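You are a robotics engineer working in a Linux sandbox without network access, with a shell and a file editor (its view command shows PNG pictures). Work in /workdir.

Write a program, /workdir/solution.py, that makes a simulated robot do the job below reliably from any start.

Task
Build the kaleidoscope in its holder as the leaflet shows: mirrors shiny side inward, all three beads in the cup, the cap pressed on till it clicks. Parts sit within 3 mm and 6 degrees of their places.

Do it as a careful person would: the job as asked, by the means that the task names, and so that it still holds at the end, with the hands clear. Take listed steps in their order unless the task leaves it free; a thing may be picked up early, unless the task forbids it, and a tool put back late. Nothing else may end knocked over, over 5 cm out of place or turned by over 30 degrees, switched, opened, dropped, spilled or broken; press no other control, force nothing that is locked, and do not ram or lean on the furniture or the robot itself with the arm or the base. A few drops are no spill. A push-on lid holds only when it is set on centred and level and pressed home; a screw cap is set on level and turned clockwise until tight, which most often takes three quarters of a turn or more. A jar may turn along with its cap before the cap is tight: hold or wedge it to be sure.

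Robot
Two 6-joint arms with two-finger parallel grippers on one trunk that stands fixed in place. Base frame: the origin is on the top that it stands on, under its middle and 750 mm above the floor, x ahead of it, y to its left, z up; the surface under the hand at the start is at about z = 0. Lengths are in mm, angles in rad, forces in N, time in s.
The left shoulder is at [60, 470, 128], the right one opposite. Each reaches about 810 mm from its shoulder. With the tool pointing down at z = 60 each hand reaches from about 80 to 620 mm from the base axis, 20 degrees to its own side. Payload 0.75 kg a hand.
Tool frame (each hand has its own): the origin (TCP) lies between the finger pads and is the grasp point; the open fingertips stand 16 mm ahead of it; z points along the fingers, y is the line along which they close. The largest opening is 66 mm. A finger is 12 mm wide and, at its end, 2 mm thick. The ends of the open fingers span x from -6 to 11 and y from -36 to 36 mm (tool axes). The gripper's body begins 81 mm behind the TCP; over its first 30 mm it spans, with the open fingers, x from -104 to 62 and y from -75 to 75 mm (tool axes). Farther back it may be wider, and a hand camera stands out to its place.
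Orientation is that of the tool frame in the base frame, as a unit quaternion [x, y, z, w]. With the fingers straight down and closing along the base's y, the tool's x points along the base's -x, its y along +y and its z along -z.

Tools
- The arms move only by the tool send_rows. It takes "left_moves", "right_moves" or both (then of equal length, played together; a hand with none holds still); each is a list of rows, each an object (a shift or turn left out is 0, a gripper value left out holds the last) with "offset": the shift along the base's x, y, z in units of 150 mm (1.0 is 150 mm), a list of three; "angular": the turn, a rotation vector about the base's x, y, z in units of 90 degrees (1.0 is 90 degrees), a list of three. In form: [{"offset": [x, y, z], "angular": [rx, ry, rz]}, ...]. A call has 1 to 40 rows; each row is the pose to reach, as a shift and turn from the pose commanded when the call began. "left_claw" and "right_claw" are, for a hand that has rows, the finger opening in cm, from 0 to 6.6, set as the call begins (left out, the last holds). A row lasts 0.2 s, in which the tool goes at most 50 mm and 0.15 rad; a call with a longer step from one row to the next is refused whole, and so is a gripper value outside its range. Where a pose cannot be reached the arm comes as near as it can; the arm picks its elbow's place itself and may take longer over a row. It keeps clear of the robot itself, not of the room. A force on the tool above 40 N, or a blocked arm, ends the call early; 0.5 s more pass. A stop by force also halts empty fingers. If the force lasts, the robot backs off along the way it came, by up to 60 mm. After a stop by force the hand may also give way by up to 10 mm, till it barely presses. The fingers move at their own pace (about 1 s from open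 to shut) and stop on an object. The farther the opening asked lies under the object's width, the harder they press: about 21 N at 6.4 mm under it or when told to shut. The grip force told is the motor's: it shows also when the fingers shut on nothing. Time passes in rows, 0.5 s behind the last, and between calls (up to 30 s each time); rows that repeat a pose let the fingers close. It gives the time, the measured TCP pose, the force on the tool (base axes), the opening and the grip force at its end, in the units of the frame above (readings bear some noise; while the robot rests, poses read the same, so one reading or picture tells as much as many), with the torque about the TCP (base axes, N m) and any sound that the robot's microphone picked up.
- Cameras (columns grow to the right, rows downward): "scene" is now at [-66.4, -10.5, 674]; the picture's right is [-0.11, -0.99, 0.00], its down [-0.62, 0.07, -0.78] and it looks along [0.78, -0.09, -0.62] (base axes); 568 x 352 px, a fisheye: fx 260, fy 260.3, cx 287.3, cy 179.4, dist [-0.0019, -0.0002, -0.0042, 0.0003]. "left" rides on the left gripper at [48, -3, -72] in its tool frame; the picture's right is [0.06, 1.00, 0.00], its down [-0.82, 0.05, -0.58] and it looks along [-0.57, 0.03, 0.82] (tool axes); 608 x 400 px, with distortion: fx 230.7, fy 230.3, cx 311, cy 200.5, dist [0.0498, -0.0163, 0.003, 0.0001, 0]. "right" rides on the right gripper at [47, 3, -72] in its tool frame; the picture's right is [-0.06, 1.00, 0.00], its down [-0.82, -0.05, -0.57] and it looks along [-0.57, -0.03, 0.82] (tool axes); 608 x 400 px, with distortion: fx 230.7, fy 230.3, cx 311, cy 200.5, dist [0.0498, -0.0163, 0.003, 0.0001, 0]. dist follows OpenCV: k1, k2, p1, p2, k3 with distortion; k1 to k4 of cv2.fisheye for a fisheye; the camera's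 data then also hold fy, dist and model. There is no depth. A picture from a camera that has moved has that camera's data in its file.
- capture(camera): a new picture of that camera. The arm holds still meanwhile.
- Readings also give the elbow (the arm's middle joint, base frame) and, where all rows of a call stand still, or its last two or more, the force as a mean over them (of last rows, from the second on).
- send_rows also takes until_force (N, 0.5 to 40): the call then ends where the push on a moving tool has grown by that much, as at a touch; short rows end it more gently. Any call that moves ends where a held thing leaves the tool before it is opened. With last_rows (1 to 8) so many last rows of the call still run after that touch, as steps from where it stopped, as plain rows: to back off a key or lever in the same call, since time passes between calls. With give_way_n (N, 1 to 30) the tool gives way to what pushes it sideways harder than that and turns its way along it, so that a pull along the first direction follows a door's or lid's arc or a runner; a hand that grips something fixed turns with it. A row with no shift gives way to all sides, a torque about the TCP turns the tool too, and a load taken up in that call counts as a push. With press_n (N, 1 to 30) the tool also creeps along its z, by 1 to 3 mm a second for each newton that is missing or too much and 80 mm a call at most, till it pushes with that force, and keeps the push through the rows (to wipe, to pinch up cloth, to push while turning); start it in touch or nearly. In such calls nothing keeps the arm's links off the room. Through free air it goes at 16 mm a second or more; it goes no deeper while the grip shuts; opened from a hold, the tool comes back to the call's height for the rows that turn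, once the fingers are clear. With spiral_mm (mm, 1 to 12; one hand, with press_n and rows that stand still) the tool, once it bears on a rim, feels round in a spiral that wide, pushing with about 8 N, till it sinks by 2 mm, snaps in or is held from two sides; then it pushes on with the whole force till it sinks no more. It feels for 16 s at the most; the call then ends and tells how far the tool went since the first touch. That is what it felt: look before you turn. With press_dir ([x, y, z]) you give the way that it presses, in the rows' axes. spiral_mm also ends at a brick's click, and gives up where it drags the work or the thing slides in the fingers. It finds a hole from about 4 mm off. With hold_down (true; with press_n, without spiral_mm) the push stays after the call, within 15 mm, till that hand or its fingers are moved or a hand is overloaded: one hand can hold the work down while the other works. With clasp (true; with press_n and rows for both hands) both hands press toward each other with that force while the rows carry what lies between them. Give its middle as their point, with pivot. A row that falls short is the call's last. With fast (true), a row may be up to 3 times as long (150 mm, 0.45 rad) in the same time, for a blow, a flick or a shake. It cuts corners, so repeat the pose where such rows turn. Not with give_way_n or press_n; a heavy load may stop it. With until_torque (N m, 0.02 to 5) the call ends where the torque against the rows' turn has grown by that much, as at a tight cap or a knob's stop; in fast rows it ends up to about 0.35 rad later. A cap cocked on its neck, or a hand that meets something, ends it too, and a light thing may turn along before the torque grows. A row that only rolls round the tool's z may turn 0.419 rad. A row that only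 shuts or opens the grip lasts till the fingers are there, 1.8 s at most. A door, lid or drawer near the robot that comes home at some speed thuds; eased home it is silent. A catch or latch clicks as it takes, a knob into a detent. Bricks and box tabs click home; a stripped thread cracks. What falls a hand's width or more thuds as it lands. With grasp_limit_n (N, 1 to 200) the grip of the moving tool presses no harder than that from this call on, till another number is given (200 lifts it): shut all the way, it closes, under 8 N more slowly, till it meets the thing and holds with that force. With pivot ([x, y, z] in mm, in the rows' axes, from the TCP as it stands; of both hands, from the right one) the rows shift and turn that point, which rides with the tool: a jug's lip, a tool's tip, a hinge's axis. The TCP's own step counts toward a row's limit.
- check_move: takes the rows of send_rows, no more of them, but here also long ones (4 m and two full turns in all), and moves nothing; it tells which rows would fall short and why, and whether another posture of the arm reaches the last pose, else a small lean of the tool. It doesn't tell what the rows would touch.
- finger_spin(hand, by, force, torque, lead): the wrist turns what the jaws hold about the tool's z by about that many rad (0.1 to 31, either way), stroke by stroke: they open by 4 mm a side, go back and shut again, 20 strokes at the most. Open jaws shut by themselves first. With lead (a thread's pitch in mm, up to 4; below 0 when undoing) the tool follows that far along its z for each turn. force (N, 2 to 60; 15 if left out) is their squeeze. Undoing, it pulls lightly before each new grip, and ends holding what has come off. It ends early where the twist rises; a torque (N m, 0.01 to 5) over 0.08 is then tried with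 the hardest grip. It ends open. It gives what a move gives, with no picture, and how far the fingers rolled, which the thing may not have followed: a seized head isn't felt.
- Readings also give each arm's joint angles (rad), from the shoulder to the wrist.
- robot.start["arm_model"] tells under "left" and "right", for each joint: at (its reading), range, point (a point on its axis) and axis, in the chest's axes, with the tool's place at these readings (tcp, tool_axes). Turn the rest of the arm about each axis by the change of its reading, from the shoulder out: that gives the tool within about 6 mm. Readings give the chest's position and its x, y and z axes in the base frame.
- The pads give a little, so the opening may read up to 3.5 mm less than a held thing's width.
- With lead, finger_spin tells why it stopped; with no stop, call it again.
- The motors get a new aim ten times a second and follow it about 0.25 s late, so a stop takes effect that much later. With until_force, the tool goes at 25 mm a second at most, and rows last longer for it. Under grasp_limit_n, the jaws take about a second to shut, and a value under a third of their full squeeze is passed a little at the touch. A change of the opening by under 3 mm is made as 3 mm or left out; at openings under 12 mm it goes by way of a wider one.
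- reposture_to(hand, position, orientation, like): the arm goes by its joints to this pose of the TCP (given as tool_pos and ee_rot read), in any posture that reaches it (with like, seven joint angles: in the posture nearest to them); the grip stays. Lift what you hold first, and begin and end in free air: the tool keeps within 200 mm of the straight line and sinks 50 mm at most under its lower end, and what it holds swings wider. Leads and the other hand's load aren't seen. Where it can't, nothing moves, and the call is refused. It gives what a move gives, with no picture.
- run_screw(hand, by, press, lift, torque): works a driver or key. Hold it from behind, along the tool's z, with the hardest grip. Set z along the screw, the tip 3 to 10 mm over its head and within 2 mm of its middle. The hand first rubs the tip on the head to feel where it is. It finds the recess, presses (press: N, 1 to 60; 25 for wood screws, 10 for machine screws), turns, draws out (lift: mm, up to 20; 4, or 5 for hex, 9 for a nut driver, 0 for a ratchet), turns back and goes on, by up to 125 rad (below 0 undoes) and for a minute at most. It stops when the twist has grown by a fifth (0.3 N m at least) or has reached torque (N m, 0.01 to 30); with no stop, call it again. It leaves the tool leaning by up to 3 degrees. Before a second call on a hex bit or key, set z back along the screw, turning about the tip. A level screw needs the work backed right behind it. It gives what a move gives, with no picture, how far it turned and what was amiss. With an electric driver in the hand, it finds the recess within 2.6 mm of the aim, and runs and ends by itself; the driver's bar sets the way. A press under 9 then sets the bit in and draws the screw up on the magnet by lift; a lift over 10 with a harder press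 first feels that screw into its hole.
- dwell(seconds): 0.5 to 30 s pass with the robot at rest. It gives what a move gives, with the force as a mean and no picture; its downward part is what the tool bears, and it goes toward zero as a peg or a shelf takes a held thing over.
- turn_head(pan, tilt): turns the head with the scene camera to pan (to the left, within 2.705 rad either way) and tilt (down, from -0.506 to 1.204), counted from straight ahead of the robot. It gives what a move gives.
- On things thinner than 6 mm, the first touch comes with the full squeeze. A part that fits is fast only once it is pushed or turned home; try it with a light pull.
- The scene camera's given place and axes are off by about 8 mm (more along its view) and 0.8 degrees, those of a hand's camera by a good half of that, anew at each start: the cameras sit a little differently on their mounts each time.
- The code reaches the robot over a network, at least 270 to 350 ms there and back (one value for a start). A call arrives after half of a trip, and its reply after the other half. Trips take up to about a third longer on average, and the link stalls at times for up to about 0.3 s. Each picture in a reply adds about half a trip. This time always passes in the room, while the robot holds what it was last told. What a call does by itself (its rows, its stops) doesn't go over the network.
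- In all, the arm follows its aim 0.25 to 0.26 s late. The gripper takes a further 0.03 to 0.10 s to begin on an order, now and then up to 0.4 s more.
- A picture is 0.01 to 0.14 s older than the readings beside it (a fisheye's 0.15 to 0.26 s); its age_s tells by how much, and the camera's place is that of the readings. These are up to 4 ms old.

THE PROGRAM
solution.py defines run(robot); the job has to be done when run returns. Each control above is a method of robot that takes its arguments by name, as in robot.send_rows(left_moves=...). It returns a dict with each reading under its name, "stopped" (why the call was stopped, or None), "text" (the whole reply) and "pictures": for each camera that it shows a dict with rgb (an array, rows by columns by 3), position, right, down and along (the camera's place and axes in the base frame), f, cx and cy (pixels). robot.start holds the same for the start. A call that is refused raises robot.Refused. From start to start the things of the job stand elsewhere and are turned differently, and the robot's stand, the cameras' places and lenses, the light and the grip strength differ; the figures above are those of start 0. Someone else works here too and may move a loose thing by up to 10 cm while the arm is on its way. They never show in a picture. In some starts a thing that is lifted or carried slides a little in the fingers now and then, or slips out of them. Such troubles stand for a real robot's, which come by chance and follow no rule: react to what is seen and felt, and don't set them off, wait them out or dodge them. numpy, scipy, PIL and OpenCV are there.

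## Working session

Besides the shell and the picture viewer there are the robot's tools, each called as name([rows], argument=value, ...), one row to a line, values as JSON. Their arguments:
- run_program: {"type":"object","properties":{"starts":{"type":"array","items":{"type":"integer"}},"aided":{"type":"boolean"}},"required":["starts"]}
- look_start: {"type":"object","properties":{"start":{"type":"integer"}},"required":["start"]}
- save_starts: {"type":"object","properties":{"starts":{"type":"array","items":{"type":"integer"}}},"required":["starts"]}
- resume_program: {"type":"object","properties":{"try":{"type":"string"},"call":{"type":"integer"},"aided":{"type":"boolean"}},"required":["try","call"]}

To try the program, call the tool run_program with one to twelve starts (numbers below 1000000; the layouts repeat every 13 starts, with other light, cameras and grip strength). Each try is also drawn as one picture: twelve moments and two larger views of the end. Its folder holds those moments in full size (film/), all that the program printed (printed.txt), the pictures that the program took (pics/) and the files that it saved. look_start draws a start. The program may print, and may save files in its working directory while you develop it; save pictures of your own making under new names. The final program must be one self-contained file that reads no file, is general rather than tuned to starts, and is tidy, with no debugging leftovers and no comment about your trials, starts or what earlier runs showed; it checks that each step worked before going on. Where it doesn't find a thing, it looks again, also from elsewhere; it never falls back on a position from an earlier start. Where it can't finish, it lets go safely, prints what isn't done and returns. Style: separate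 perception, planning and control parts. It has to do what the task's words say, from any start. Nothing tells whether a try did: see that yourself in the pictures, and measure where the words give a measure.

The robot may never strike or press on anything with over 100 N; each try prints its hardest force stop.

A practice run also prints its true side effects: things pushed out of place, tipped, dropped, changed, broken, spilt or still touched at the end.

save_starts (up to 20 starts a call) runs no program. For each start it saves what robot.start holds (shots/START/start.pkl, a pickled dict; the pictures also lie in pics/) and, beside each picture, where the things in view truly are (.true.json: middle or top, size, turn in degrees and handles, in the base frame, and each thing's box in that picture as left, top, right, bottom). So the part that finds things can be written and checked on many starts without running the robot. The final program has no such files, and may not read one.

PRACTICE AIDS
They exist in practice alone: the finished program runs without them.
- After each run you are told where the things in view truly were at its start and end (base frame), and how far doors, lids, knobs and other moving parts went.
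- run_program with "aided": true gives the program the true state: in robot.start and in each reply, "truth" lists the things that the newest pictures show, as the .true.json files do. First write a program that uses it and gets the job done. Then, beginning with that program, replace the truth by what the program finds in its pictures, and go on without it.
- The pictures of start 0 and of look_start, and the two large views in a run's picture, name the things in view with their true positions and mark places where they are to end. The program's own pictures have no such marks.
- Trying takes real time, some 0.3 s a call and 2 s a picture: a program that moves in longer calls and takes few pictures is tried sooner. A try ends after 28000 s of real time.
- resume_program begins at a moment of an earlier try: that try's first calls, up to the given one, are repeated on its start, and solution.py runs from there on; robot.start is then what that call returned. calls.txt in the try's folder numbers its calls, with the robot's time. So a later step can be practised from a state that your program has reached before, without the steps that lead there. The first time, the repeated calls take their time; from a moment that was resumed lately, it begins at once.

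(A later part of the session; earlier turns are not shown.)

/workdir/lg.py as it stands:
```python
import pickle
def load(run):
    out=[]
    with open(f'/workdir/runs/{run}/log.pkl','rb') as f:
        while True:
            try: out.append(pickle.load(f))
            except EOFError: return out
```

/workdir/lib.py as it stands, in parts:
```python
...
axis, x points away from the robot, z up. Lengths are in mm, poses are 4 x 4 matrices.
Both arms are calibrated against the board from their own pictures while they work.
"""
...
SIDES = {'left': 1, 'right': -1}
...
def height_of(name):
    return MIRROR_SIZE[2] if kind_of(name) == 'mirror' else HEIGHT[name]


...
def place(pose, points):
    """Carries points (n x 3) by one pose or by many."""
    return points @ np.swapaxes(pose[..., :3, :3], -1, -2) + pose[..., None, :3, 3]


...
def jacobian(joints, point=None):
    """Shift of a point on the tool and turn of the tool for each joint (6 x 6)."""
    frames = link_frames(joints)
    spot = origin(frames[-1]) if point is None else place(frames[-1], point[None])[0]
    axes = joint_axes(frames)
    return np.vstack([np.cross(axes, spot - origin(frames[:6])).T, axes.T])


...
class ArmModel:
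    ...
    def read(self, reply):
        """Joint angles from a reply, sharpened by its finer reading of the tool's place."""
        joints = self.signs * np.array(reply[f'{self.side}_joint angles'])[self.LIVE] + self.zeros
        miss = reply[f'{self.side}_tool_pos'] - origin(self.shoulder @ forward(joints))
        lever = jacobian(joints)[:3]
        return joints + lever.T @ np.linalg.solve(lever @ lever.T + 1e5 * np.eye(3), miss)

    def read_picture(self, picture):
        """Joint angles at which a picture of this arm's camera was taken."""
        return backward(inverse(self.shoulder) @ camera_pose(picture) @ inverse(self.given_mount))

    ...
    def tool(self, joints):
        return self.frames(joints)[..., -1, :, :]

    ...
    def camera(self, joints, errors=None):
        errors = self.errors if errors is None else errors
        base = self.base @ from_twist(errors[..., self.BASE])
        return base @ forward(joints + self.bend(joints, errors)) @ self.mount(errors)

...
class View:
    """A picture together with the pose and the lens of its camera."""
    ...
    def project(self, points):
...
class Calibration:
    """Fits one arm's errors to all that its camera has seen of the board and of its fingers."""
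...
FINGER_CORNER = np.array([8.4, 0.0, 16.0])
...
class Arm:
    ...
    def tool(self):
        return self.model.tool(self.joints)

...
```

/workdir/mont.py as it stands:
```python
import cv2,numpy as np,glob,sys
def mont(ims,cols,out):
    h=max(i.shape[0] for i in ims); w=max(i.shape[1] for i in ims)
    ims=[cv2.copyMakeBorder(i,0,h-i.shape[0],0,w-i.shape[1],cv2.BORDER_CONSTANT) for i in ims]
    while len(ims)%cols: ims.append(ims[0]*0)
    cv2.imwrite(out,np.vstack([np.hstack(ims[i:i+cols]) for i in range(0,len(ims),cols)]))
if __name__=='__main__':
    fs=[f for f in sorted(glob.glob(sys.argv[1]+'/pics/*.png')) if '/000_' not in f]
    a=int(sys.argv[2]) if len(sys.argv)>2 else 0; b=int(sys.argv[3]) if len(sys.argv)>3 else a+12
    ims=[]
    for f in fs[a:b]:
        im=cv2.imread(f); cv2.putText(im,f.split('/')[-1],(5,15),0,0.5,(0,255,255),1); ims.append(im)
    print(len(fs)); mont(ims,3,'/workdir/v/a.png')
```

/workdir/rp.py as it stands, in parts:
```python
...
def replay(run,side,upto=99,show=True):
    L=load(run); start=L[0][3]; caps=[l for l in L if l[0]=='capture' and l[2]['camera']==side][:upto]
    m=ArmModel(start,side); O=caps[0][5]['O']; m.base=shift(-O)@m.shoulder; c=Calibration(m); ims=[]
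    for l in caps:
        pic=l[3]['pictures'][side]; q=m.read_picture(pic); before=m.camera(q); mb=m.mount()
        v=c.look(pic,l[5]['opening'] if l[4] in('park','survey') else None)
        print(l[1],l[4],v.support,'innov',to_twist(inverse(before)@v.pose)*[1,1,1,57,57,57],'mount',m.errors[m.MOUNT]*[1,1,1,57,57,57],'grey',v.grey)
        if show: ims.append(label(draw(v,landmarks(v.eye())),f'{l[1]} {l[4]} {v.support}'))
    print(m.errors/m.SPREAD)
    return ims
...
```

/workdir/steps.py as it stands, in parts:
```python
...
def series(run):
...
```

run_program(starts=[34,35,36,37,38,40,41,42,44,45], aided=true)

```text
start 34: the program ran to its end; ended at 1025 s after 592 calls; force stops 0; side effects: none; picture: runs/017_start34/film.png
truly, at the start (base frame, mm): mirror strip middle [459.0, -145.0, 67.0], turned 90.0 degrees; mirror strip middle [459.0, -205.0, 67.0], turned 90.0 degrees; mirror strip middle [459.0, -265.0, 67.0], turned 90.0 degrees; grip collar middle [594.0, 19.0, 20.0], turned -130.0 degrees; bead cup middle [399.0, -27.0, 27.0], turned -100.0 degrees; glass bead middle [583.0, 321.0, 17.0], turned 52.0 degrees; glass bead middle [582.0, 253.0, 17.0], turned -170.0 degrees; glass bead middle [543.0, 138.0, 17.0], turned -149.0 degrees; end cap middle [465.0, 219.0, 30.0], turned -64.0 degrees; kaleidoscope leaflet middle [213.0, 25.0, 133.0], turned 87.0 degrees; kaleidoscope tube middle [470.0, 25.0, 75.0], turned 90.0 degrees; kaleidoscope board middle [530.0, 25.0, 22.0], turned 90.0 degrees
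truly, at the end (base frame, mm): grip collar middle [469.0, 25.0, 86.0], turned -168.0 degrees; end cap middle [470.0, 25.0, 152.0], turned -123.0 degrees; kaleidoscope tube middle [470.0, 25.0, 75.0], turned 91.0 degrees
Trying again: the first mirror did not go on freely.
Trying again: the first mirror did not go on freely.
Trying again: the first mirror did not go on freely.
BUILT 1020.8

start 35: the program ran to its end; ended at 840 s after 483 calls; force stops 0; side effects: none; picture: runs/017_start35/film.png
truly, at the start (base frame, mm): mirror strip middle [459.0, -145.0, 67.0], turned 90.0 degrees; mirror strip middle [459.0, -205.0, 67.0], turned 90.0 degrees; mirror strip middle [459.0, -265.0, 67.0], turned 90.0 degrees; grip collar middle [638.0, -167.0, 20.0], turned -60.0 degrees; bead cup middle [457.0, 382.0, 27.0], turned 97.0 degrees; glass bead middle [594.0, 75.0, 17.0], turned -153.0 degrees; glass bead middle [518.0, 298.0, 17.0], turned 165.0 degrees; glass bead middle [580.0, 359.0, 17.0], turned 82.0 degrees; end cap middle [361.0, 86.0, 30.0], turned 3.0 degrees; kaleidoscope leaflet middle [182.0, -65.0, 133.0], turned 87.0 degrees; kaleidoscope tube middle [470.0, 25.0, 75.0], turned 90.0 degrees; kaleidoscope board middle [530.0, 25.0, 22.0], turned 90.0 degrees
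truly, at the end (base frame, mm): grip collar middle [471.0, 26.0, 86.0], turned -59.0 degrees; end cap middle [470.0, 25.0, 152.0], turned 16.0 degrees; kaleidoscope leaflet middle [182.0, -65.0, 133.0], turned 87.0 degrees; kaleidoscope tube middle [470.0, 25.0, 75.0], turned 90.0 degrees
BUILT 835.3

start 36: the program ran to its end; ended at 858 s after 484 calls; force stops 0; side effects: none; picture: runs/017_start36/film.png
truly, at the start (base frame, mm): mirror strip middle [459.0, -145.0, 67.0], turned 90.0 degrees; mirror strip middle [459.0, -205.0, 67.0], turned 90.0 degrees; mirror strip middle [459.0, -265.0, 67.0], turned 90.0 degrees; grip collar middle [610.0, -1.0, 20.0], turned 25.0 degrees; bead cup middle [340.0, 266.0, 22.0], turned 92.0 degrees; glass bead middle [535.0, -72.0, 17.0], turned 16.0 degrees; glass bead middle [615.0, 69.0, 17.0], turned 72.0 degrees; glass bead middle [516.0, 241.0, 17.0], turned 148.0 degrees; end cap middle [392.0, 103.0, 30.0], turned 103.0 degrees; kaleidoscope leaflet middle [184.0, -32.0, 133.0], turned 91.0 degrees; kaleidoscope tube middle [470.0, 25.0, 75.0], turned 90.0 degrees; kaleidoscope board middle [530.0, 25.0, 22.0], turned 90.0 degrees
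truly, at the end (base frame, mm): grip collar middle [469.0, 24.0, 86.0], turned 3.0 degrees; end cap middle [470.0, 25.0, 152.0], turned 108.0 degrees; kaleidoscope tube middle [470.0, 25.0, 75.0], turned 91.0 degrees
BUILT 853.0

start 37: the program ran to its end; ended at 891 s after 518 calls; force stops 0; side effects: none; picture: runs/017_start37/film.png
truly, at the start (base frame, mm): mirror strip middle [459.0, -195.0, 67.0], turned 90.0 degrees; mirror strip middle [459.0, -255.0, 67.0], turned 90.0 degrees; mirror strip middle [459.0, -315.0, 67.0], turned 90.0 degrees; grip collar middle [529.0, -130.0, 20.0], turned -171.0 degrees; bead cup middle [392.0, -38.0, 27.0], turned -141.0 degrees; glass bead middle [601.0, 297.0, 17.0], turned -39.0 degrees; glass bead middle [501.0, 132.0, 17.0], turned 13.0 degrees; glass bead middle [584.0, -24.0, 17.0], turned 150.0 degrees; end cap middle [343.0, 213.0, 26.0], turned -107.0 degrees; kaleidoscope leaflet middle [175.0, -18.0, 133.0], turned 86.0 degrees; kaleidoscope tube middle [470.0, -25.0, 75.0], turned 90.0 degrees; kaleidoscope board middle [530.0, -25.0, 22.0], turned 90.0 degrees
truly, at the end (base frame, mm): grip collar middle [469.0, -26.0, 86.0], turned 151.0 degrees; end cap middle [469.0, -25.0, 152.0], turned -77.0 degrees; kaleidoscope tube middle [469.0, -25.0, 75.0], turned 90.0 degrees
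Trying again: the third mirror did not go on freely.
Trying again: the cap did not go on freely.
BUILT 886.2

start 38: the program ran to its end; ended at 867 s after 500 calls; force stops 0; side effects: none; picture: runs/017_start38/film.png
truly, at the start (base frame, mm): mirror strip middle [459.0, -145.0, 67.0], turned 90.0 degrees; mirror strip middle [459.0, -205.0, 67.0], turned 90.0 degrees; mirror strip middle [459.0, -265.0, 67.0], turned 90.0 degrees; grip collar middle [585.0, 96.0, 20.0], turned -2.0 degrees; bead cup middle [394.0, 80.0, 27.0], turned -144.0 degrees; glass bead middle [641.0, 168.0, 17.0], turned -44.0 degrees; end cap middle [462.0, 319.0, 30.0], turned 175.0 degrees; kaleidoscope tube middle [470.0, 25.0, 75.0], turned 90.0 degrees; kaleidoscope leaflet middle [182.0, 93.0, 133.0], turned 86.0 degrees; kaleidoscope board middle [530.0, 25.0, 22.0], turned 90.0 degrees
truly, at the end (base frame, mm): grip collar middle [469.0, 26.0, 86.0], turned -52.0 degrees; end cap middle [470.0, 25.0, 152.0], turned 151.0 degrees; kaleidoscope leaflet middle [182.0, 93.0, 133.0], turned 86.0 degrees; kaleidoscope tube middle [470.0, 25.0, 75.0], turned 90.0 degrees
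Trying again: the third mirror did not go on freely.
BUILT 862.7

start 40: the program ran to its end; ended at 800 s after 493 calls; force stops 0; side effects: none; picture: runs/017_start40/film.png
truly, at the start (base frame, mm): mirror strip middle [459.0, -145.0, 67.0], turned 90.0 degrees; mirror strip middle [459.0, -205.0, 67.0], turned 90.0 degrees; mirror strip middle [459.0, -265.0, 67.0], turned 90.0 degrees; grip collar middle [566.0, -37.0, 20.0], turned -175.0 degrees; bead cup middle [389.0, -44.0, 27.0], turned 12.0 degrees; glass bead middle [504.0, 94.0, 17.0], turned -124.0 degrees; glass bead middle [621.0, 53.0, 17.0], turned -167.0 degrees; glass bead middle [617.0, 125.0, 17.0], turned 126.0 degrees; end cap middle [414.0, 299.0, 30.0], turned 10.0 degrees; kaleidoscope leaflet middle [212.0, 70.0, 133.0], turned 87.0 degrees; kaleidoscope tube middle [470.0, 25.0, 75.0], turned 90.0 degrees; kaleidoscope board middle [530.0, 25.0, 22.0], turned 90.0 degrees
truly, at the end (base frame, mm): grip collar middle [469.0, 25.0, 86.0], turned 141.0 degrees; end cap middle [470.0, 25.0, 152.0], turned -58.0 degrees; kaleidoscope leaflet middle [212.0, 70.0, 133.0], turned 87.0 degrees; kaleidoscope tube middle [470.0, 25.0, 75.0], turned 91.0 degrees
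BUILT 795.5

start 41: the program ran to its end; ended at 1158 s after 707 calls; force stops 0; side effects: none; picture: runs/017_start41/film.png
truly, at the start (base frame, mm): mirror strip middle [409.0, -195.0, 67.0], turned 90.0 degrees; mirror strip middle [409.0, -255.0, 67.0], turned 90.0 degrees; mirror strip middle [409.0, -315.0, 67.0], turned 90.0 degrees; grip collar middle [522.0, -276.0, 20.0], turned 9.0 degrees; bead cup middle [329.0, -186.0, 27.0], turned -46.0 degrees; glass bead middle [484.0, 106.0, 17.0], turned -154.0 degrees; glass bead middle [519.0, 105.0, 17.0], turned -75.0 degrees; glass bead middle [525.0, -41.0, 17.0], turned -39.0 degrees; end cap middle [319.0, 311.0, 30.0], turned -131.0 degrees; kaleidoscope leaflet middle [167.0, -44.0, 133.0], turned 93.0 degrees; kaleidoscope tube middle [420.0, -25.0, 75.0], turned 90.0 degrees; kaleidoscope board middle [480.0, -25.0, 22.0], turned 90.0 degrees
truly, at the end (base frame, mm): grip collar middle [420.0, -26.0, 86.0], turned -9.0 degrees; end cap middle [420.0, -25.0, 152.0], turned 156.0 degrees; kaleidoscope tube middle [420.0, -25.0, 75.0], turned 90.0 degrees
Trying again: the second mirror did not go on freely.
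Trying again: the second mirror did not go on freely.
Trying again: the second mirror did not go on freely.
Trying again: the second mirror did not go on freely.
Trying again: the second mirror did not go on freely.
BUILT 1153.1

start 42: the program ran to its end; ended at 807 s after 467 calls; force stops 0; side effects: none; picture: runs/017_start42/film.png
truly, at the start (base frame, mm): mirror strip middle [459.0, -245.0, 67.0], turned 90.0 degrees; mirror strip middle [459.0, -305.0, 67.0], turned 90.0 degrees; mirror strip middle [459.0, -365.0, 67.0], turned 90.0 degrees; grip collar middle [608.0, -199.0, 20.0], turned -168.0 degrees; bead cup middle [497.0, 65.0, 27.0], turned -98.0 degrees; glass bead middle [645.0, -80.0, 17.0], turned -118.0 degrees; glass bead middle [514.0, -171.0, 17.0], turned 133.0 degrees; end cap middle [376.0, -77.0, 30.0], turned 149.0 degrees; kaleidoscope leaflet middle [176.0, 26.0, 133.0], turned 94.0 degrees; kaleidoscope tube middle [470.0, -75.0, 75.0], turned 90.0 degrees; kaleidoscope board middle [530.0, -75.0, 22.0], turned 90.0 degrees
truly, at the end (base frame, mm): mirror strip middle [463.0, -85.0, 73.0], turned 150.0 degrees; grip collar middle [470.0, -75.0, 86.0], turned 150.0 degrees; bead cup middle [470.0, -76.0, 152.0], turned -82.0 degrees; glass bead middle [481.0, -74.0, 151.0], turned 174.0 degrees; glass bead middle [464.0, -68.0, 151.0], turned 72.0 degrees; glass bead middle [471.0, -85.0, 151.0], turned 71.0 degrees; end cap middle [469.0, -75.0, 152.0], turned 96.0 degrees; kaleidoscope tube middle [469.0, -75.0, 75.0], turned 90.0 degrees; kaleidoscope board middle [530.0, -75.0, 22.0], turned 90.0 degrees
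BUILT 802.9

start 44: the program ran to its end; ended at 830 s after 488 calls; force stops 0; side effects: none; picture: runs/017_start44/film.png
truly, at the start (base frame, mm): mirror strip middle [459.0, -145.0, 67.0], turned 90.0 degrees; mirror strip middle [459.0, -205.0, 67.0], turned 90.0 degrees; mirror strip middle [459.0, -265.0, 67.0], turned 90.0 degrees; grip collar middle [624.0, 32.0, 20.0], turned -22.0 degrees; bead cup middle [448.0, 318.0, 27.0], turned -156.0 degrees; glass bead middle [561.0, 329.0, 17.0], turned -90.0 degrees; glass bead middle [568.0, 132.0, 17.0], turned -6.0 degrees; end cap middle [363.0, 61.0, 30.0], turned 172.0 degrees; kaleidoscope tube middle [470.0, 25.0, 75.0], turned 90.0 degrees; kaleidoscope leaflet middle [178.0, -29.0, 133.0], turned 84.0 degrees; kaleidoscope board middle [530.0, 25.0, 22.0], turned 90.0 degrees
truly, at the end (base frame, mm): grip collar middle [470.0, 25.0, 86.0], turned -101.0 degrees; end cap middle [470.0, 25.0, 152.0], turned 177.0 degrees; kaleidoscope tube middle [470.0, 25.0, 75.0], turned 89.0 degrees
Trying again: the collar is no longer where it was.
Trying again: the collar did not go on freely.
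BUILT 825.8

start 45: the program ran to its end; ended at 990 s after 572 calls; force stops 0; side effects: none; picture: runs/017_start45/film.png
truly, at the start (base frame, mm): mirror strip middle [459.0, -145.0, 67.0], turned 90.0 degrees; mirror strip middle [459.0, -205.0, 67.0], turned 90.0 degrees; mirror strip middle [459.0, -265.0, 67.0], turned 90.0 degrees; grip collar middle [506.0, -216.0, 20.0], turned -2.0 degrees; bead cup middle [388.0, 133.0, 27.0], turned -146.0 degrees; glass bead middle [540.0, -12.0, 17.0], turned -177.0 degrees; glass bead middle [544.0, 81.0, 17.0], turned -120.0 degrees; glass bead middle [555.0, -44.0, 17.0], turned -93.0 degrees; end cap middle [363.0, 6.0, 30.0], turned 156.0 degrees; kaleidoscope leaflet middle [170.0, 44.0, 133.0], turned 90.0 degrees; kaleidoscope tube middle [470.0, 25.0, 75.0], turned 90.0 degrees; kaleidoscope board middle [530.0, 25.0, 22.0], turned 90.0 degrees
truly, at the end (base frame, mm): grip collar middle [469.0, 25.0, 86.0], turned 23.0 degrees; end cap middle [470.0, 25.0, 152.0], turned 156.0 degrees; kaleidoscope tube middle [470.0, 25.0, 75.0], turned 89.0 degrees
Trying again: the yellow bead is no longer where it was.
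Trying again: the yellow bead is no longer where it was.
BUILT 985.0
```

```bash
cd /workdir; sed -n '/mount second mirror/,/mount collar/p' runs/017_start41/dev.txt | grep -v '^    settle [0-9] ' | head -90 | cut -c1-165
```

```text
[161 303s] mount second mirror
[161 303s] take second mirror right score 7.0 az -90 lean 35
   confirm second mirror #165 share 0.90 at [ -11.2 -230.7   67.2] tilt 1.0 ERR [-0.2 -0.7  0.2] t1
   confirm second mirror #170 share 0.82 at [ -11.  -230.6   67.1] tilt 1.0 ERR [-0.  -0.6  0.1] t1
    width 1.0
   held second mirror #180 share 0.83 at [  -9.9 -230.8  107.2] tilt 1.6 moved [ 0.2  0.1  0.1  0.1 -0.5  0. ] ERR [ 0.1 -0.8  0.2] t2
[180 330s] hover second mirror score 3.4
   held second mirror #183 share 0.73 at [ 11.3  -1.2 211.4] tilt 0.1 moved [ 0.1 -0.  -0.1 -0.1 -0.1 -0. ] ERR [ 0.3 -1.2  4.4] t1
[183 339s] watch second mirror
   held second mirror #187 share 0.88 at [ 11.3   1.5 208.6] tilt 1.1 moved [-0.1 -2.7 -2.7 -1.1 -0.2  0. ] ERR [0.3 0.5 1.6] t1
   tube tube #187 share 0.89 at [ 0.2  0.7 74.7] tilt 0.3 moved [ 0.2  0.6  0.1 -0.2  0.3 -0. ] ERR [ 1.2  0.7 -0.3] t0
[190 350s] down second mirror
    down True [ 1.9 -1.4 -5.7 -0.5  0.1  0. ] [-6.1 -7.7  7.3]
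Trying again: the second mirror did not go on freely.
[217 389s] mount second mirror
[217 389s] hover second mirror score 3.4
   held second mirror #220 share 0.73 at [ 12.9  -0.1 211. ] tilt 0.4 moved [-0.2  0.2 -0.3 -0.1  0.2 -0. ] ERR [-0.1  1.9  4. ] t0
[220 395s] watch second mirror
   held second mirror #224 share 0.84 at [ 13.1  -2.4 209.2] tilt 0.4 moved [-0.3  2.3 -1.8 -0.   0.   0. ] ERR [0.1 0.6 1.2] t1
   tube tube #224 share 0.93 at [ 0.7  0.8 74.7] tilt 0.2 moved [ 0.2  0.2  0.1  0.1  0.2 -0. ] ERR [ 0.7  0.8 -0.3] t0
    settle 10 [-0.1  0.1 -1.6  0.9  0.1 -0.2]
[234 416s] down second mirror
    down False [  0.7  -2.3 -17.7  -0.7   0.3   0.3] [6.9 5.9 6.3]
Trying again: the second mirror did not go on freely.
[261 453s] mount second mirror
[261 453s] hover second mirror score 3.3
   held second mirror #265 share 0.78 at [ 12.4   1.6 211.7] tilt 0.3 moved [ 0.1 -0.1  0.   0.   0.1 -0. ] ERR [-0.6  0.6  2.7] t1
[265 460s] watch second mirror
   held second mirror #269 share 0.82 at [ 12.    2.2 210.5] tilt 1.1 moved [ 0.5 -0.6 -1.2  0.8  0.   0. ] ERR [-0.   0.2  0.5] t1
   tube tube #269 share 0.84 at [ 0.3  1.2 74.8] tilt 0.1 moved [-0.1  0.5  0.   0.  -0.2 -0. ] ERR [ 0.3  1.2 -0.2] t0
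[270 470s] down second mirror
    down False [ -2.7   1.1 -18.6  -0.2   0.4   0.6] [3.5 0.8 8.8]
Trying again: the second mirror did not go on freely.
[297 508s] mount second mirror
[297 508s] hover second mirror score 3.4
   held second mirror #300 share 0.73 at [ 13.7   0.  211.6] tilt 0.3 moved [-0.6  0.1 -0.1 -0.1 -0.1 -0. ] ERR [-0.3  0.   1.6] t0
[300 515s] watch second mirror
   held second mirror #304 share 0.86 at [ 13.9   1.1 211.2] tilt 0.3 moved [-0.2 -1.1 -0.4 -0.3  0.  -0. ] ERR [-0.1  0.1  1.2] t0
   tube tube #304 share 0.92 at [ 0.9  0.5 74.8] tilt 0.3 moved [ 0.2 -0.4  0.1  0.2  0.3  0. ] ERR [-0.1  0.5 -0.2] t0
[309 529s] down second mirror
    down False [ -1.8  -4.2 -79.   -1.5   1.    0.3] [ 9.3  9.  12.7]
Trying again: the second mirror did not go on freely.
[324 550s] mount second mirror
[324 550s] hover second mirror score 3.4
   held second mirror #327 share 0.69 at [ 14.3   0.2 212.2] tilt 0.2 moved [ 0.3  0.  -0.1 -0.1 -0.  -0. ] ERR [0.3 0.2 1.2] t1
[327 556s] watch second mirror
   held second mirror #331 share 0.86 at [ 14.    0.9 211.8] tilt 1.2 moved [ 0.3 -0.7 -0.4 -1.  -0.1 -0. ] ERR [ 0.  -0.1  0.8] t1
   tube tube #331 share 0.90 at [ 1.1  0.  74.8] tilt 0.4 moved [ 0.1 -0.3  0.   0.1  0.1  0. ] ERR [ 0.1  0.  -0.2] t0
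[340 575s] down second mirror
    down True [-0.6  0.7 -5.6  0.4  0.4  0.4] [-6.6 -8.5  6.7]
Trying again: the second mirror did not go on freely.
[369 616s] mount second mirror
[369 616s] hover second mirror score 3.2
   held second mirror #373 share 0.78 at [ 11.7  -0.9 215.6] tilt 0.5 moved [-0.2 -0.1  0.  -0.  -0.1 -0. ] ERR [-0.3  0.1  1.6] t1
[373 624s] watch second mirror
   held second mirror #377 share 0.85 at [ 11.9  -1.  216.2] tilt 1.1 moved [-0.1  0.   0.6 -0.7  0.4 -0. ] ERR [-0.1  0.   0.2] t2
   tube tube #377 share 0.89 at [ 0.9  0.3 74.9] tilt 0.2 moved [-0.  -0.1  0.  -0.2 -0.1 -0. ] ERR [-0.1  0.3 -0.1] t0
    settle 10 [ 0.2 -0.7 -3.5 -0.3  0.4 -0.2]
[387 644s] down second mirror
    down True [-0.6  0.1 -0.1  0.6  0.6  0.3] [11.7 10.7  1.8]
[409 674s] inspect
   tube tube #412 share 0.98 at [ 0.2  0.5 74.8] tilt 0.2 moved [-0.5  0.4 -0.   0.1 -0.2  0. ] ERR [-0.8  0.5 -0.2] t0
   seat second mirror #412 share 0.96 at [12.2  0.5 74.1] tilt 0.2 moved [-0.3  0.   1.3  0.  -0.   0.1] ERR [-0.8 -0.5  1.1] t0
[412 683s] mount collar
```

```bash
cd /workdir; sed -n '/mount first mirror/,/seat first/p' runs/017_start34/dev.txt | head -70 | cut -c1-165
```

```text
[90 196s] mount first mirror
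[90 196s] take first mirror right score 6.3 az 89 lean 40
   confirm first mirror #94 share 1.00 at [ -10.  -169.7   67.2] tilt 0.8 ERR [1.  0.3 0.2] t1
    settle 0 [-0.1 -0.6  0.6 -0.  -0.1 -0.1]
   confirm first mirror #97 share 1.00 at [ -10.4 -169.5   67.3] tilt 1.0 ERR [0.6 0.5 0.3] t1
    settle 2 [ 0.1  0.9 -0.6 -0.2  0.  -0.1]
    width 0.9
   held first mirror #109 share 0.91 at [ -10.  -169.5  108.1] tilt 0.4 moved [ 0.3 -0.5 -0.   0.1  0.5  0. ] ERR [1.  0.5 0.1] t0
[109 225s] hover first mirror score 2.9
    settle 1 [ 0.1 -0.1  1.3 -0.2  0.   0.3]
   held first mirror #112 share 0.91 at [-11.4   7.9 211.2] tilt 5.9 moved [-0.8 -0.6 -0.   0.1  0.2  0. ] ERR [ 1.6 -1.1  1.2] t6
[112 231s] watch first mirror
   held first mirror #116 share 0.90 at [-13.2   8.5 209. ] tilt 5.9 moved [-1.4 -1.4 -2.2 -0.1  0.4  0. ] ERR [-0.2 -0.5  1. ] t5
   tube tube #116 share 0.88 at [ 0.3  0.  74.9] tilt 0.1 moved [ 0.4 -0.  -0.  -0.  -0.2  0. ] ERR [ 0.3  0.  -0.1] t0
    settle 6 [-0.3 -0.7 -1.   0.4  0.5  0. ]
[122 246s] down first mirror
    down False [ -2.3  -0.8 -72.3  -0.9   1.5   0.3] [ -9.5 -14.9   0.6]
Trying again: the first mirror did not go on freely.
[137 268s] mount first mirror
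[137 268s] hover first mirror score 2.9
    settle 0 [-0.3  0.   1.   0.1  0.   0. ]
   held first mirror #140 share 0.98 at [-10.1   6.2 211.6] tilt 5.9 moved [ 1.3 -0.5 -0.   0.1 -0.2  0. ] ERR [-0.1 -1.8 -1.4] t6
[140 274s] watch first mirror
   held first mirror #144 share 0.91 at [-10.2   5.8 212.9] tilt 5.7 moved [ 0.3 -0.2  1.4 -0.3 -0.2  0. ] ERR [-0.2 -1.2 -1.1] t6
   tube tube #144 share 0.85 at [ 0.2 -0.1 74.9] tilt 0.1 moved [-0.  -0.1  0.   0.  -0.1  0. ] ERR [ 0.2 -0.1 -0.1] t0
    settle 4 [ 0.7 -0.2  0.4 -0.1  0.1 -0.6]
[148 286s] down first mirror
    down True [-0.3 -0.5 -4.7 -0.4 -0.4 -0.5] [ 7.3 12.   3.3]
Trying again: the first mirror did not go on freely.
[176 327s] mount first mirror
[176 327s] hover first mirror score 2.9
    settle 1 [-0.7  0.2 -1.4 -0.2  0.3  0.2]
   held first mirror #180 share 0.98 at [-11.1   7.2 214.2] tilt 6.4 moved [-0.4 -0.3  0.4  0.  -0.1  0. ] ERR [-1.1 -1.8  0.2] t6
[180 334s] watch first mirror
   held first mirror #184 share 0.82 at [-10.4   8.1 213.6] tilt 5.9 moved [-0.4  1.  -0.7 -0.5  0.  -0. ] ERR [ 0.6 -0.9  1.6] t6
   tube tube #184 share 0.78 at [ 0.9 -0.4 75. ] tilt 0.3 moved [0.4 0.1 0.1 0.3 0.3 0. ] ERR [ 0.9 -1.4 -0. ] t0
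    settle 8 [ 0.5 -0.6  0.3 -0.6 -0.2  0.1]
[192 352s] down first mirror
    down True [-0.4  0.4 -4.7 -0.4 -0.   0.4] [10.9 15.8  2.7]
Trying again: the first mirror did not go on freely.
[221 393s] mount first mirror
[221 393s] hover first mirror score 2.9
    settle 0 [-0.9  1.5 -0.5  0.2  0.4 -0.3]
   held first mirror #224 share 0.93 at [ -9.2   4.3 213.3] tilt 6.2 moved [ 0.6 -0.5  0.2  0.1 -0.   0. ] ERR [-0.2 -0.7  0.3] t6
[224 399s] watch first mirror
   held first mirror #228 share 0.94 at [ -8.4   4.9 213.9] tilt 6.0 moved [-0.1  1.1  0.5 -0.2 -0.   0. ] ERR [ 0.6 -0.1 -0.1] t6
   tube tube #228 share 0.87 at [ 0.4  0.3 74.9] tilt 0.2 moved [-0.   0.2 -0.1 -0.4 -0.3  0. ] ERR [-0.6  0.3 -0.1] t0
    settle 1 [-0.3  0.4 -1.1  0.1 -0.  -0.1]
[229 408s] down first mirror
    down True [ 0.8  1.2  1.7 -0.2 -0.  -0.4] [5.2 5.3 3.1]
[251 441s] inspect
   tube tube #255 share 0.95 at [-0.2  0.3 75. ] tilt 0.2 moved [-0.6  0.1  0.   0.1 -0.1  0. ] ERR [-0.2  0.3 -0. ] t0
   seat first mirror #255 share 1.00 at [-6.1 10.5 73.2] tilt 0.2 moved [-0.1 -0.   0.3  0.  -0.   1.6] ERR [-0.1  0.5  0.2] t0
```

```bash
cd /workdir; cat > zs.py <<'E'
import sys,pickle,numpy as np
from lib import *
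import lib
from lg import load
np.set_printoptions(precision=1,suppress=True,linewidth=200)
run,a,b=sys.argv[1],int(sys.argv[2]),int(sys.argv[3])
L=load(run); ex=[l for l in L if l[0]=='capture' and l[1]<=a][-1][5]
M={m.side:m for m in pickle.loads(ex['models'])}
side=[s for s in SIDES if ex['load'][s]][0]; name,held=ex['load'][side]
for m,n,kw,r,tag,e in L:
    if a<=n<=b and m=='send_rows' and side+'_moves' in kw:
        T=M[side].tool(M[side].read(r)); P=T@held
        foot=place(P,np.array([[0,0,-height_of(name)/2]]))[0]
        print(n,'foot',foot,'axis',P[:3,2][:2]*57,'yaw %.1f'%np.degrees(np.arctan2(P[1,0],P[0,0])),'corner z %.1f'%place(T,FINGER_CORNER[None])[0,2],'F',r[side+'_ft_force'],r[side+'_grip_width'],re.findall('heard:.*',r['text']))
E
python3 zs.py 017_start41 190 208; echo; python3 zs.py 017_start41 234 252; echo; python3 zs.py 017_start34 148 166;  echo; python3 zs.py 017_start34 122 131
```

```text
190 foot [ 11.6  -2.7 157.7] axis [-0.3  1.8] yaw 180.0 corner z 257.6 F [-13.0, -14.6, -7.6] 1.0 []
191 foot [ 13.2  -0.8 156. ] axis [-0.4  1.6] yaw 179.6 corner z 256.0 F [3.3, 2.6, 4.5] 1.0 []
192 foot [  8.6  -5.3 138.9] axis [0.9 3.2] yaw -179.6 corner z 238.7 F [-5.9, -7.0, -1.9] 1.0 []
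193 foot [ 14.4   1.  140.8] axis [-0.9  1.5] yaw 179.7 corner z 240.9 F [15.9, 14.4, 7.2] 1.0 []
194 foot [ 11.2  -2.5 134.3] axis [-0.8  1.8] yaw -180.0 corner z 234.3 F [15.1, 13.7, 7.0] 1.0 []
195 foot [ 11.4  -1.6 127.7] axis [-0.7  1.8] yaw -180.0 corner z 227.6 F [15.5, 14.3, 6.0] 1.0 []
196 foot [ 11.8  -2.4 121.2] axis [-0.5  2. ] yaw 179.7 corner z 221.2 F [14.4, 14.7, 6.1] 1.0 []
197 foot [ 12.2  -2.3 116.4] axis [-0.4  2. ] yaw 179.3 corner z 216.3 F [13.2, 12.5, 5.2] 1.0 []
198 foot [ 10.7  -1.9 111.2] axis [-0.4  1.4] yaw -179.5 corner z 211.2 F [13.9, 14.2, 5.9] 1.0 []
199 foot [ 11.2  -2.1 103.6] axis [-0.1  1.3] yaw -179.8 corner z 203.6 F [11.9, 11.4, 3.9] 1.0 []
200 foot [12.  -2.4 97.9] axis [-0.2  1.3] yaw -179.8 corner z 197.9 F [13.2, 13.0, 4.4] 1.0 []
201 foot [13.3 -3.4 90.8] axis [-0.2  1.5] yaw 179.5 corner z 190.8 F [13.0, 12.4, 4.1] 1.0 []
202 foot [12.7 -4.3 81. ] axis [-0.5  1.6] yaw 179.7 corner z 181.0 F [12.6, 11.1, 3.1] 1.0 []
203 foot [12.9 -2.9 73.7] axis [-0.8  1.6] yaw 179.7 corner z 173.7 F [12.7, 10.6, 3.3] 1.0 []
204 foot [14.4 -4.3 66.4] axis [-1.   1.6] yaw 179.3 corner z 166.4 F [11.8, 8.5, 4.8] 1.0 []
205 foot [13.1 -3.4 59.6] axis [-0.9  1. ] yaw 179.1 corner z 159.7 F [12.3, 6.8, 5.8] 1.0 []
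206 foot [10.2 -1.9 51.1] axis [-0.3  0.8] yaw 180.0 corner z 151.2 F [-6.1, -7.7, 7.3] 1.0 []
207 foot [ 9.5 -4.5 52. ] axis [-0.5  1.3] yaw -179.5 corner z 152.0 F [4.3, 2.2, -1.9] 1.0 []
208 foot [ 9.2 -0.6 76.1] axis [-0.5  0.7] yaw -179.2 corner z 176.2 F [-1.7, -2.7, -5.9] 1.0 []

234 foot [ 12.4   3.1 158.1] axis [0. 1.] yaw -179.8 corner z 261.2 F [-14.4, -14.2, -9.8] 1.0 []
235 foot [ 12.6   4.5 148.7] axis [0.1 0.7] yaw 179.5 corner z 251.8 F [17.8, 15.1, 8.2] 1.0 []
236 foot [ 11.5   3.  145.6] axis [-0.2  0.6] yaw 179.8 corner z 248.7 F [16.0, 15.2, 8.3] 1.0 []
237 foot [ 12.6   4.3 143. ] axis [-0.4  0.4] yaw 180.0 corner z 246.1 F [13.8, 11.5, 6.9] 1.0 []
238 foot [ 11.3   2.4 131.7] axis [-0.1  0.8] yaw 179.7 corner z 234.8 F [16.7, 13.5, 5.9] 1.0 []
239 foot [ 12.    2.6 131. ] axis [-0.2  0.7] yaw 179.7 corner z 234.1 F [13.8, 13.2, 7.2] 1.0 []
240 foot [ 13.7   2.  123.4] axis [-0.4  0.9] yaw 179.4 corner z 226.5 F [15.2, 13.7, 6.3] 1.0 []
241 foot [ 10.7   4.4 118.6] axis [0.1 0.4] yaw -179.9 corner z 221.7 F [14.7, 14.8, 6.3] 1.0 []
242 foot [ 11.5   2.2 112.7] axis [0.3 0.4] yaw -179.9 corner z 215.9 F [14.6, 14.8, 5.2] 1.0 []
243 foot [ 13.1   3.9 111.4] axis [-0.1  0.1] yaw -179.8 corner z 214.6 F [10.5, 10.9, 5.8] 1.0 []
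244 foot [13.1  2.5 98.1] axis [0.3 0.5] yaw 179.5 corner z 201.2 F [13.3, 11.9, 4.5] 1.0 []
245 foot [12.   1.3 97.6] axis [0.3 0.7] yaw -180.0 corner z 200.7 F [5.7, 6.5, 1.5] 1.0 []
246 foot [14.8  3.7 87.8] axis [-0.3  0.3] yaw 179.6 corner z 190.9 F [15.5, 12.4, 4.4] 1.0 []
247 foot [13.9  3.4 80.7] axis [-0.3  0.4] yaw 179.6 corner z 183.9 F [13.3, 10.4, 4.2] 1.0 []
248 foot [12.7  3.8 70.6] axis [-0.3  0.6] yaw 179.6 corner z 173.7 F [13.7, 9.6, 3.8] 1.0 []
249 foot [14.6  2.9 63.8] axis [-0.7  0.8] yaw 179.5 corner z 166.9 F [13.8, 8.7, 6.1] 1.0 []
250 foot [11.2  5.1 60.1] axis [-0.2 -0.5] yaw 179.7 corner z 163.3 F [6.9, 5.9, 6.3] 1.0 []
251 foot [ 9.9  2.6 64.3] axis [-0.7 -0.7] yaw 179.9 corner z 167.5 F [11.6, 10.7, 2.1] 1.0 []
252 foot [ 7.5  5.9 81.5] axis [-0.1 -0.8] yaw -178.8 corner z 184.6 F [-11.6, -11.7, -4.4] 1.0 []

148 foot [ -6.2  11.1 153.2] axis [-5.4 -3.3] yaw -59.4 corner z 257.3 F [2.8, 5.0, -1.9] 0.9 []
149 foot [ -6.5  10.5 150.1] axis [-5.1 -3.1] yaw -59.9 corner z 254.2 F [-10.5, -15.7, -7.5] 0.9 []
150 foot [ -7.3  13.1 142.9] axis [-4.6 -3.1] yaw -59.9 corner z 247.0 F [-11.2, -16.3, -7.8] 0.9 []
151 foot [ -4.5  11.8 138.8] axis [-4.7 -2.7] yaw -60.0 corner z 243.0 F [3.2, 6.3, 6.3] 0.9 []
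152 foot [ -4.    9.6 133.4] axis [-4.2 -2.3] yaw -60.6 corner z 237.6 F [-5.4, -7.3, -2.6] 0.9 []
153 foot [ -4.2   9.1 125.4] axis [-3.8 -1.6] yaw -60.6 corner z 229.6 F [-5.4, -10.3, -1.6] 0.9 []
154 foot [ -5.1   8.8 118.9] axis [-3.3 -1.1] yaw -60.7 corner z 223.1 F [-3.0, -6.1, -0.9] 0.9 []
155 foot [ -8.5  11.6 115.6] axis [-2.2 -1.3] yaw -59.4 corner z 219.9 F [-9.7, -13.2, -4.1] 0.9 []
156 foot [ -6.2  11.9 108.2] axis [-1.6 -1. ] yaw -59.8 corner z 212.4 F [-12.3, -17.6, -7.4] 0.9 []
157 foot [ -5.3  11.  106. ] axis [-1.5 -0.8] yaw -59.8 corner z 210.2 F [-7.8, -10.6, -2.4] 0.9 []
158 foot [-5.7 10.3 97.6] axis [-0.8 -0.1] yaw -59.9 corner z 201.7 F [-12.2, -18.1, -7.7] 0.9 []
159 foot [-4.1 12.4 98.6] axis [-1.1 -0.7] yaw -60.0 corner z 202.7 F [1.3, 2.0, 3.8] 0.9 []
160 foot [-5.6  9.  80.9] axis [0.2 1. ] yaw -60.6 corner z 184.8 F [-12.2, -19.4, -7.7] 0.9 []
161 foot [-5.2 13.5 76.3] axis [-0.5 -0.5] yaw -59.9 corner z 180.5 F [13.8, 21.1, 4.9] 0.9 []
162 foot [-5.  13.  74.7] axis [-0.7 -0.6] yaw -60.0 corner z 178.8 F [10.4, 16.2, 5.6] 0.9 []
163 foot [-5.3 10.7 58.4] axis [ 0.3 -0.6] yaw -60.1 corner z 162.5 F [9.0, 15.8, 3.5] 0.9 []
164 foot [-5.6 10.1 49. ] axis [ 0.2 -0.3] yaw -59.5 corner z 153.0 F [10.3, 16.3, 3.3] 0.9 []
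165 foot [-5.2 11.  46.2] axis [ 0.2 -0.5] yaw -59.5 corner z 150.2 F [7.3, 12.0, 3.3] 0.9 []
166 foot [-6.2 10.5 48.7] axis [ 0.4 -0.7] yaw -59.6 corner z 152.7 F [7.6, 11.2, -1.1] 0.9 []

122 foot [ -3.2  10.2 158.2] axis [-5.9 -2.1] yaw -60.1 corner z 259.9 F [-4.3, -9.2, -2.8] 0.9 []
123 foot [ -3.6  10.  155.4] axis [-5.7 -1.8] yaw -60.1 corner z 257.1 F [-3.5, -6.0, -0.5] 0.9 []
124 foot [ -9.8  15.1 144. ] axis [-3.9 -2.2] yaw -60.4 corner z 245.9 F [-8.3, -10.8, -5.1] 0.9 []
125 foot [ -3.8  10.7 143. ] axis [-4. -2.] yaw -60.4 corner z 244.9 F [-0.1, 1.2, 3.4] 0.9 []
126 foot [ -2.4   7.4 132.2] axis [-3.5 -0.6] yaw -60.2 corner z 234.1 F [-8.4, -11.5, -4.0] 0.9 []
127 foot [ -4.1  10.  130.8] axis [-3.  -0.9] yaw -60.2 corner z 232.8 F [-12.9, -19.6, -9.2] 0.9 []
128 foot [ -2.3  10.8 126.4] axis [-3.  -0.7] yaw -60.2 corner z 228.3 F [-8.6, -12.8, -5.0] 0.9 []
129 foot [ -2.6   8.6 120. ] axis [-1.8 -0.6] yaw -60.3 corner z 221.9 F [-2.6, -1.3, 1.1] 0.9 []
130 foot [ -2.2   8.8 116.8] axis [-1.7 -0.4] yaw -60.3 corner z 218.7 F [-8.7, -11.3, -2.8] 0.9 []
131 foot [ -1.2  10.  116. ] axis [-1.8 -0.4] yaw -60.3 corner z 217.9 F [-9.5, -14.9, 0.6] 0.9 []
```

```bash
cd /workdir; python3 steps.py 017_start41 right 188 207; python3 steps.py 017_start34 right 120 131; python3 - <<'E'
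from steps import *
S=series('017_start41')
for e in S['right']:
    if e['n'] in (191,199,206): print(np.round(e['q1'],2).tolist()); print(jacobian(e['q1'],np.array([50,0,90.]))[:3])
E
```

```text
188 3 told [  8.3  32.1 -79.1 -33.6  54.7  37.3] went [ 11.   26.8 -72.6 -35.4  49.   29. ] lag [  4.6  20.  -24.1   2.2  13.8   6. ]
189 2 told [ 2.3  0.9 -0.   0.   0.   0. ] went [  0.4  13.9 -22.9   0.1  19.1   2. ] lag [ 6.5  7.2 -1.2  2.1 -5.3  4. ]
190 2 told [ 1.3  2.2 -5.6 -0.  -0.   7.3] went [ 1.8  1.2 -3.9 -0.1 -0.1  5. ] lag [ 6.   8.2 -2.9  2.2 -5.3  6.3]
191 3 told [-0.  10.2 -0.   0.   0.1  0. ] went [  0.1   1.2   5.2   0.2 -12.4   2. ] lag [ 5.9 17.2 -8.1  2.   7.3  4.3]
192 3 told [  0.    8.1  31.7   0.    0.1 -22.4] went [  0.8   6.   38.7   0.1  -1.8 -16. ] lag [  5.1  19.3 -15.1   1.9   8.9  -2.1]
193 3 told [  0.  -60.8  71.7  -0.  -74.1 -16.3] went [  2.4 -31.2  58.   -0.2 -70.9 -15. ] lag [  2.7 -10.6  -1.3   2.1   5.9  -3.3]
194 3 told [  0.  -20.4  56.8   0.  -26.2 -14.7] went [ -0.1 -20.7  55.1   1.9 -23.  -18. ] lag [  2.8 -10.5   0.5   0.1   2.6  -0. ]
195 3 told [  0.   -5.1  30.7  -0.  -24.7  -6.1] went [  0.   -2.5  27.2   4.  -22.5 -10. ] lag [  2.7 -13.1   4.1  -4.    0.4   3.9]
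196 3 told [ -3.4  -0.   18.7  -0.  -13.2  -3.3] went [ -0.4  -0.2  20.4  -2.  -15.5   0. ] lag [ -0.2 -12.8   2.4  -1.9   2.7   0.6]
197 2 told [  0.   -0.   17.3  -0.  -13.1  -8.1] went [  0.2  -2.7  20.8   0.1 -18.4  -2. ] lag [ -0.4 -10.2  -1.1  -2.    7.9  -5.5]
198 3 told [ -9.  -14.3  47.2  30.8 -30.1 -36. ] went [ -5.6 -10.4  38.9  23.  -22.4 -38. ] lag [ -3.8 -14.2   7.3   5.7   0.2  -3.5]
199 3 told [ -2.   -0.   24.4  -0.  -21.7  -3.1] went [ -2.9  -1.9  29.2   6.9 -24.3  -9. ] lag [ -3.  -12.3   2.5  -1.3   2.8   2.4]
200 3 told [ -0.   -7.7  30.3  -0.  -25.4  -9.4] went [ -0.7  -0.2  19.    1.4 -16.9  -9. ] lag [ -2.2 -19.9  13.8  -2.7  -5.8   2. ]
201 3 told [  0.   -0.   28.3  -0.  -23.9  -6.9] went [ -0.3  -2.2  26.2  -3.1 -24.8   0. ] lag [ -2.  -17.8  16.    0.4  -4.9  -5. ]
202 3 told [  7.8  -0.   33.3  -0.  -28.4 -16. ] went [  1.8  -6.3  42.2   1.9 -33.1 -19. ] lag [  4.  -11.6   7.1  -1.5  -0.2  -2. ]
203 3 told [  4.9  -0.   30.5  -0.1 -31.2 -10. ] went [  3.3   0.1  24.4   1.  -27.7  -9. ] lag [  5.5 -11.7  13.3  -2.5  -3.6  -3. ]
204 3 told [  3.5   0.   34.1  -0.1 -30.8 -11. ] went [ -0.9  -4.4  31.7  -0.2 -30.1  -8. ] lag [10.  -7.3 15.7 -2.3 -4.3 -6.1]
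205 4 told [  0.    0.   42.8  27.4 -35.5 -31.3] went [ -2.6  -6.8  37.9  19.1 -33.1 -20. ] lag [ 12.6  -0.6  20.6   5.9  -6.7 -17.4]
206 4 told [  0.   37.5   0.1   6.5   0.2 -21. ] went [ -1.4   9.2  14.4  20.1  -8.7 -26. ] lag [ 14.   27.9   6.2  -7.8   2.  -12.3]
207 3 told [ -0.  -43.2  -0.1   0.    6.4  -0. ] went [ 0.5 -3.1 -0.8 -7.3 10.3 -5. ] lag [ 13.5 -12.3   6.9  -0.5  -1.9  -7.3]
120 2 told [ 2.4  1.1 -0.  -0.   0.   0. ] went [ 3.2  1.2 -2.7  0.1  0.2  0. ] lag [ 6.5 12.1 -7.5  2.7  2.2  3. ]
121 2 told [  0.    1.7  -0.   -0.    0.  -16.6] went [ -0.1   1.7  -2.3   4.9   1.8 -10. ] lag [ 6.7 12.1 -5.2 -2.3  0.5 -3.6]
122 2 told [ 0.   1.  -0.  -3.4  0.  -0. ] went [ 0.4  0.   0.1 -4.9 -1.9  0. ] lag [ 6.3 13.1 -5.2 -0.7  2.4 -3.6]
123 3 told [ 0.   9.  -0.  -0.   4.2 17.2] went [ 1.1  4.1  0.1 -2.2  2.1  2. ] lag [ 5.2 18.1 -5.4  1.5  4.4 11.6]
124 3 told [-12.7  11.6  -0.   27.4   0.   -0. ] went [ 0.2 15.5 -1.7 24.1  2.1 14. ] lag [-7.8 14.3 -3.7  4.6  2.3 -2.4]
125 3 told [-11.    5.   -0.   -0.    0.  -17.4] went [-12.   -0.1   3.5   4.   -5.5 -13. ] lag [-6.8 19.5 -7.2  0.7  7.9 -6.9]
126 3 told [-0.9 11.4 -0.  -0.   2.6 -4.6] went [ -3.6  16.7  -2.3   1.    7.3 -12. ] lag [-4.  14.4 -4.9 -0.4  3.   0.5]
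127 2 told [  0.    6.5 -10.5  12.2  -0.    0. ] went [ -0.2   9.9 -16.3  11.1   7.7   0. ] lag [-3.8 11.   1.   0.7 -4.7  0.5]
128 3 told [-3.9 10.  -0.  -0.   0.1 -0. ] went [-1.1  8.2  0.1 -2.  -6.4  0. ] lag [-6.7 12.9  0.9  2.7  1.8  0.5]
129 3 told [-6.3  9.1  0.  16.9  5.2 -7.2] went [-9.1  7.1 -0.3 18.9  5.6 -5. ] lag [-4.  15.   1.2  0.6  1.4 -1.7]
130 3 told [-0.  11.5 -3.3  4.8  0.  -4.8] went [-0.4  5.2  0.1 -0.1 -1.9  0. ] lag [-3.5 21.4 -2.2  5.4  3.4 -6.5]
131 3 told [ 0.  13.1 -0.   4.8  0.1 -0. ] went [  0.1   8.9 -12.9   0.    3.2  -2. ] lag [-3.6 25.7 10.7 10.2  0.3 -4.5]
[0.75, 0.57, -0.88, 0.42, 1.43, -0.73]
[[-464.6   31.8 -129.4 -209.8 -204.9  -49.9]
 [ 370.5   29.5 -119.8  187.4 -187.     2.9]
 [   0.  -587.5 -374.7   85.1  -91.5    0.6]]
[0.74, 0.51, -0.59, 0.46, 1.23, -0.84]
[[-462.5   -6.8 -178.4 -188.6 -225.   -49.9]
 [ 369.3   -6.2 -163.5  195.3 -166.6    2.6]
 [   0.  -584.7 -386.3   91.3  -81.5    0.8]]
[0.74, 0.5, -0.39, 0.5, 1.05, -0.93]
[[-461.7  -45.5 -218.9 -163.8 -241.4  -49.9]
 [ 369.2  -41.6 -200.2  193.6 -145.     2.9]
 [   0.  -584.  -388.1   91.   -74.4    0.6]]
```

```bash
cd /workdir; cat > crop.py <<'E'
import sys,cv2,pickle,numpy as np
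from lib import *
from lg import load
from mont import mont
def view_at(L,n):
    l=[l for l in L if l[0]=='capture' and l[1]>=n][0]; cam=l[2]['camera']; M={m.side:m for m in pickle.loads(l[5]['models'])}[cam]
    return Calibration(M).view_of if False else (l,M)
def crop(run,ns,pt,size=130,k=4,out='v/a.png',cols=3):
    L=load(run); ims=[]
    for n in ns:
        l,M=view_at(L,n); pic=l[3]['pictures'][l[2]['camera']]
        v=View(pic,M.camera(M.read_picture(pic)),M.errors[M.LENS]); px=v.project(np.array([pt],float))[0]
        im=cv2.getRectSubPix(v.rgb,(size,size),tuple(px)); im=255*(im.clip(0,255)/255)**0.7
        im=cv2.resize(im.astype(np.uint8)[...,::-1],None,fx=k,fy=k,interpolation=cv2.INTER_CUBIC); cv2.putText(im,f'{l[1]} {l[4]}',(5,15),0,0.5,(0,255,255),1); ims.append(im)
    mont(ims,cols,out)
if __name__=='__main__': crop(sys.argv[1],[int(a) for a in sys.argv[3:]],eval(sys.argv[2]))
E
grep "seat .* mirror" runs/017_start41/dev.txt | cut -c1-150; python3 crop.py 017_start41 "[0,0,135]" $(grep "seat .* mirror" runs/017_start41/dev.txt | sed -E 's/.*#([0-9]+).*/\1/')
```

```text
   seat third mirror #101 share 1.00 at [-5.3  9.5 73.4] tilt 0.1 moved [ 0.3  0.   0.8  0.   0.  -0.2] ERR [ 0.7 -0.5  0.4] t0
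   seat first mirror #161 share 1.00 at [ -6.2 -10.2  72.7] tilt 0.4 moved [ 0.  -0.   0.1  0.   0.  -0.3] ERR [-0.2 -0.2 -0.3] t0
   seat second mirror #412 share 0.96 at [12.2  0.5 74.1] tilt 0.2 moved [-0.3  0.   1.3  0.  -0.   0.1] ERR [-0.8 -0.5  1.1] t0
```

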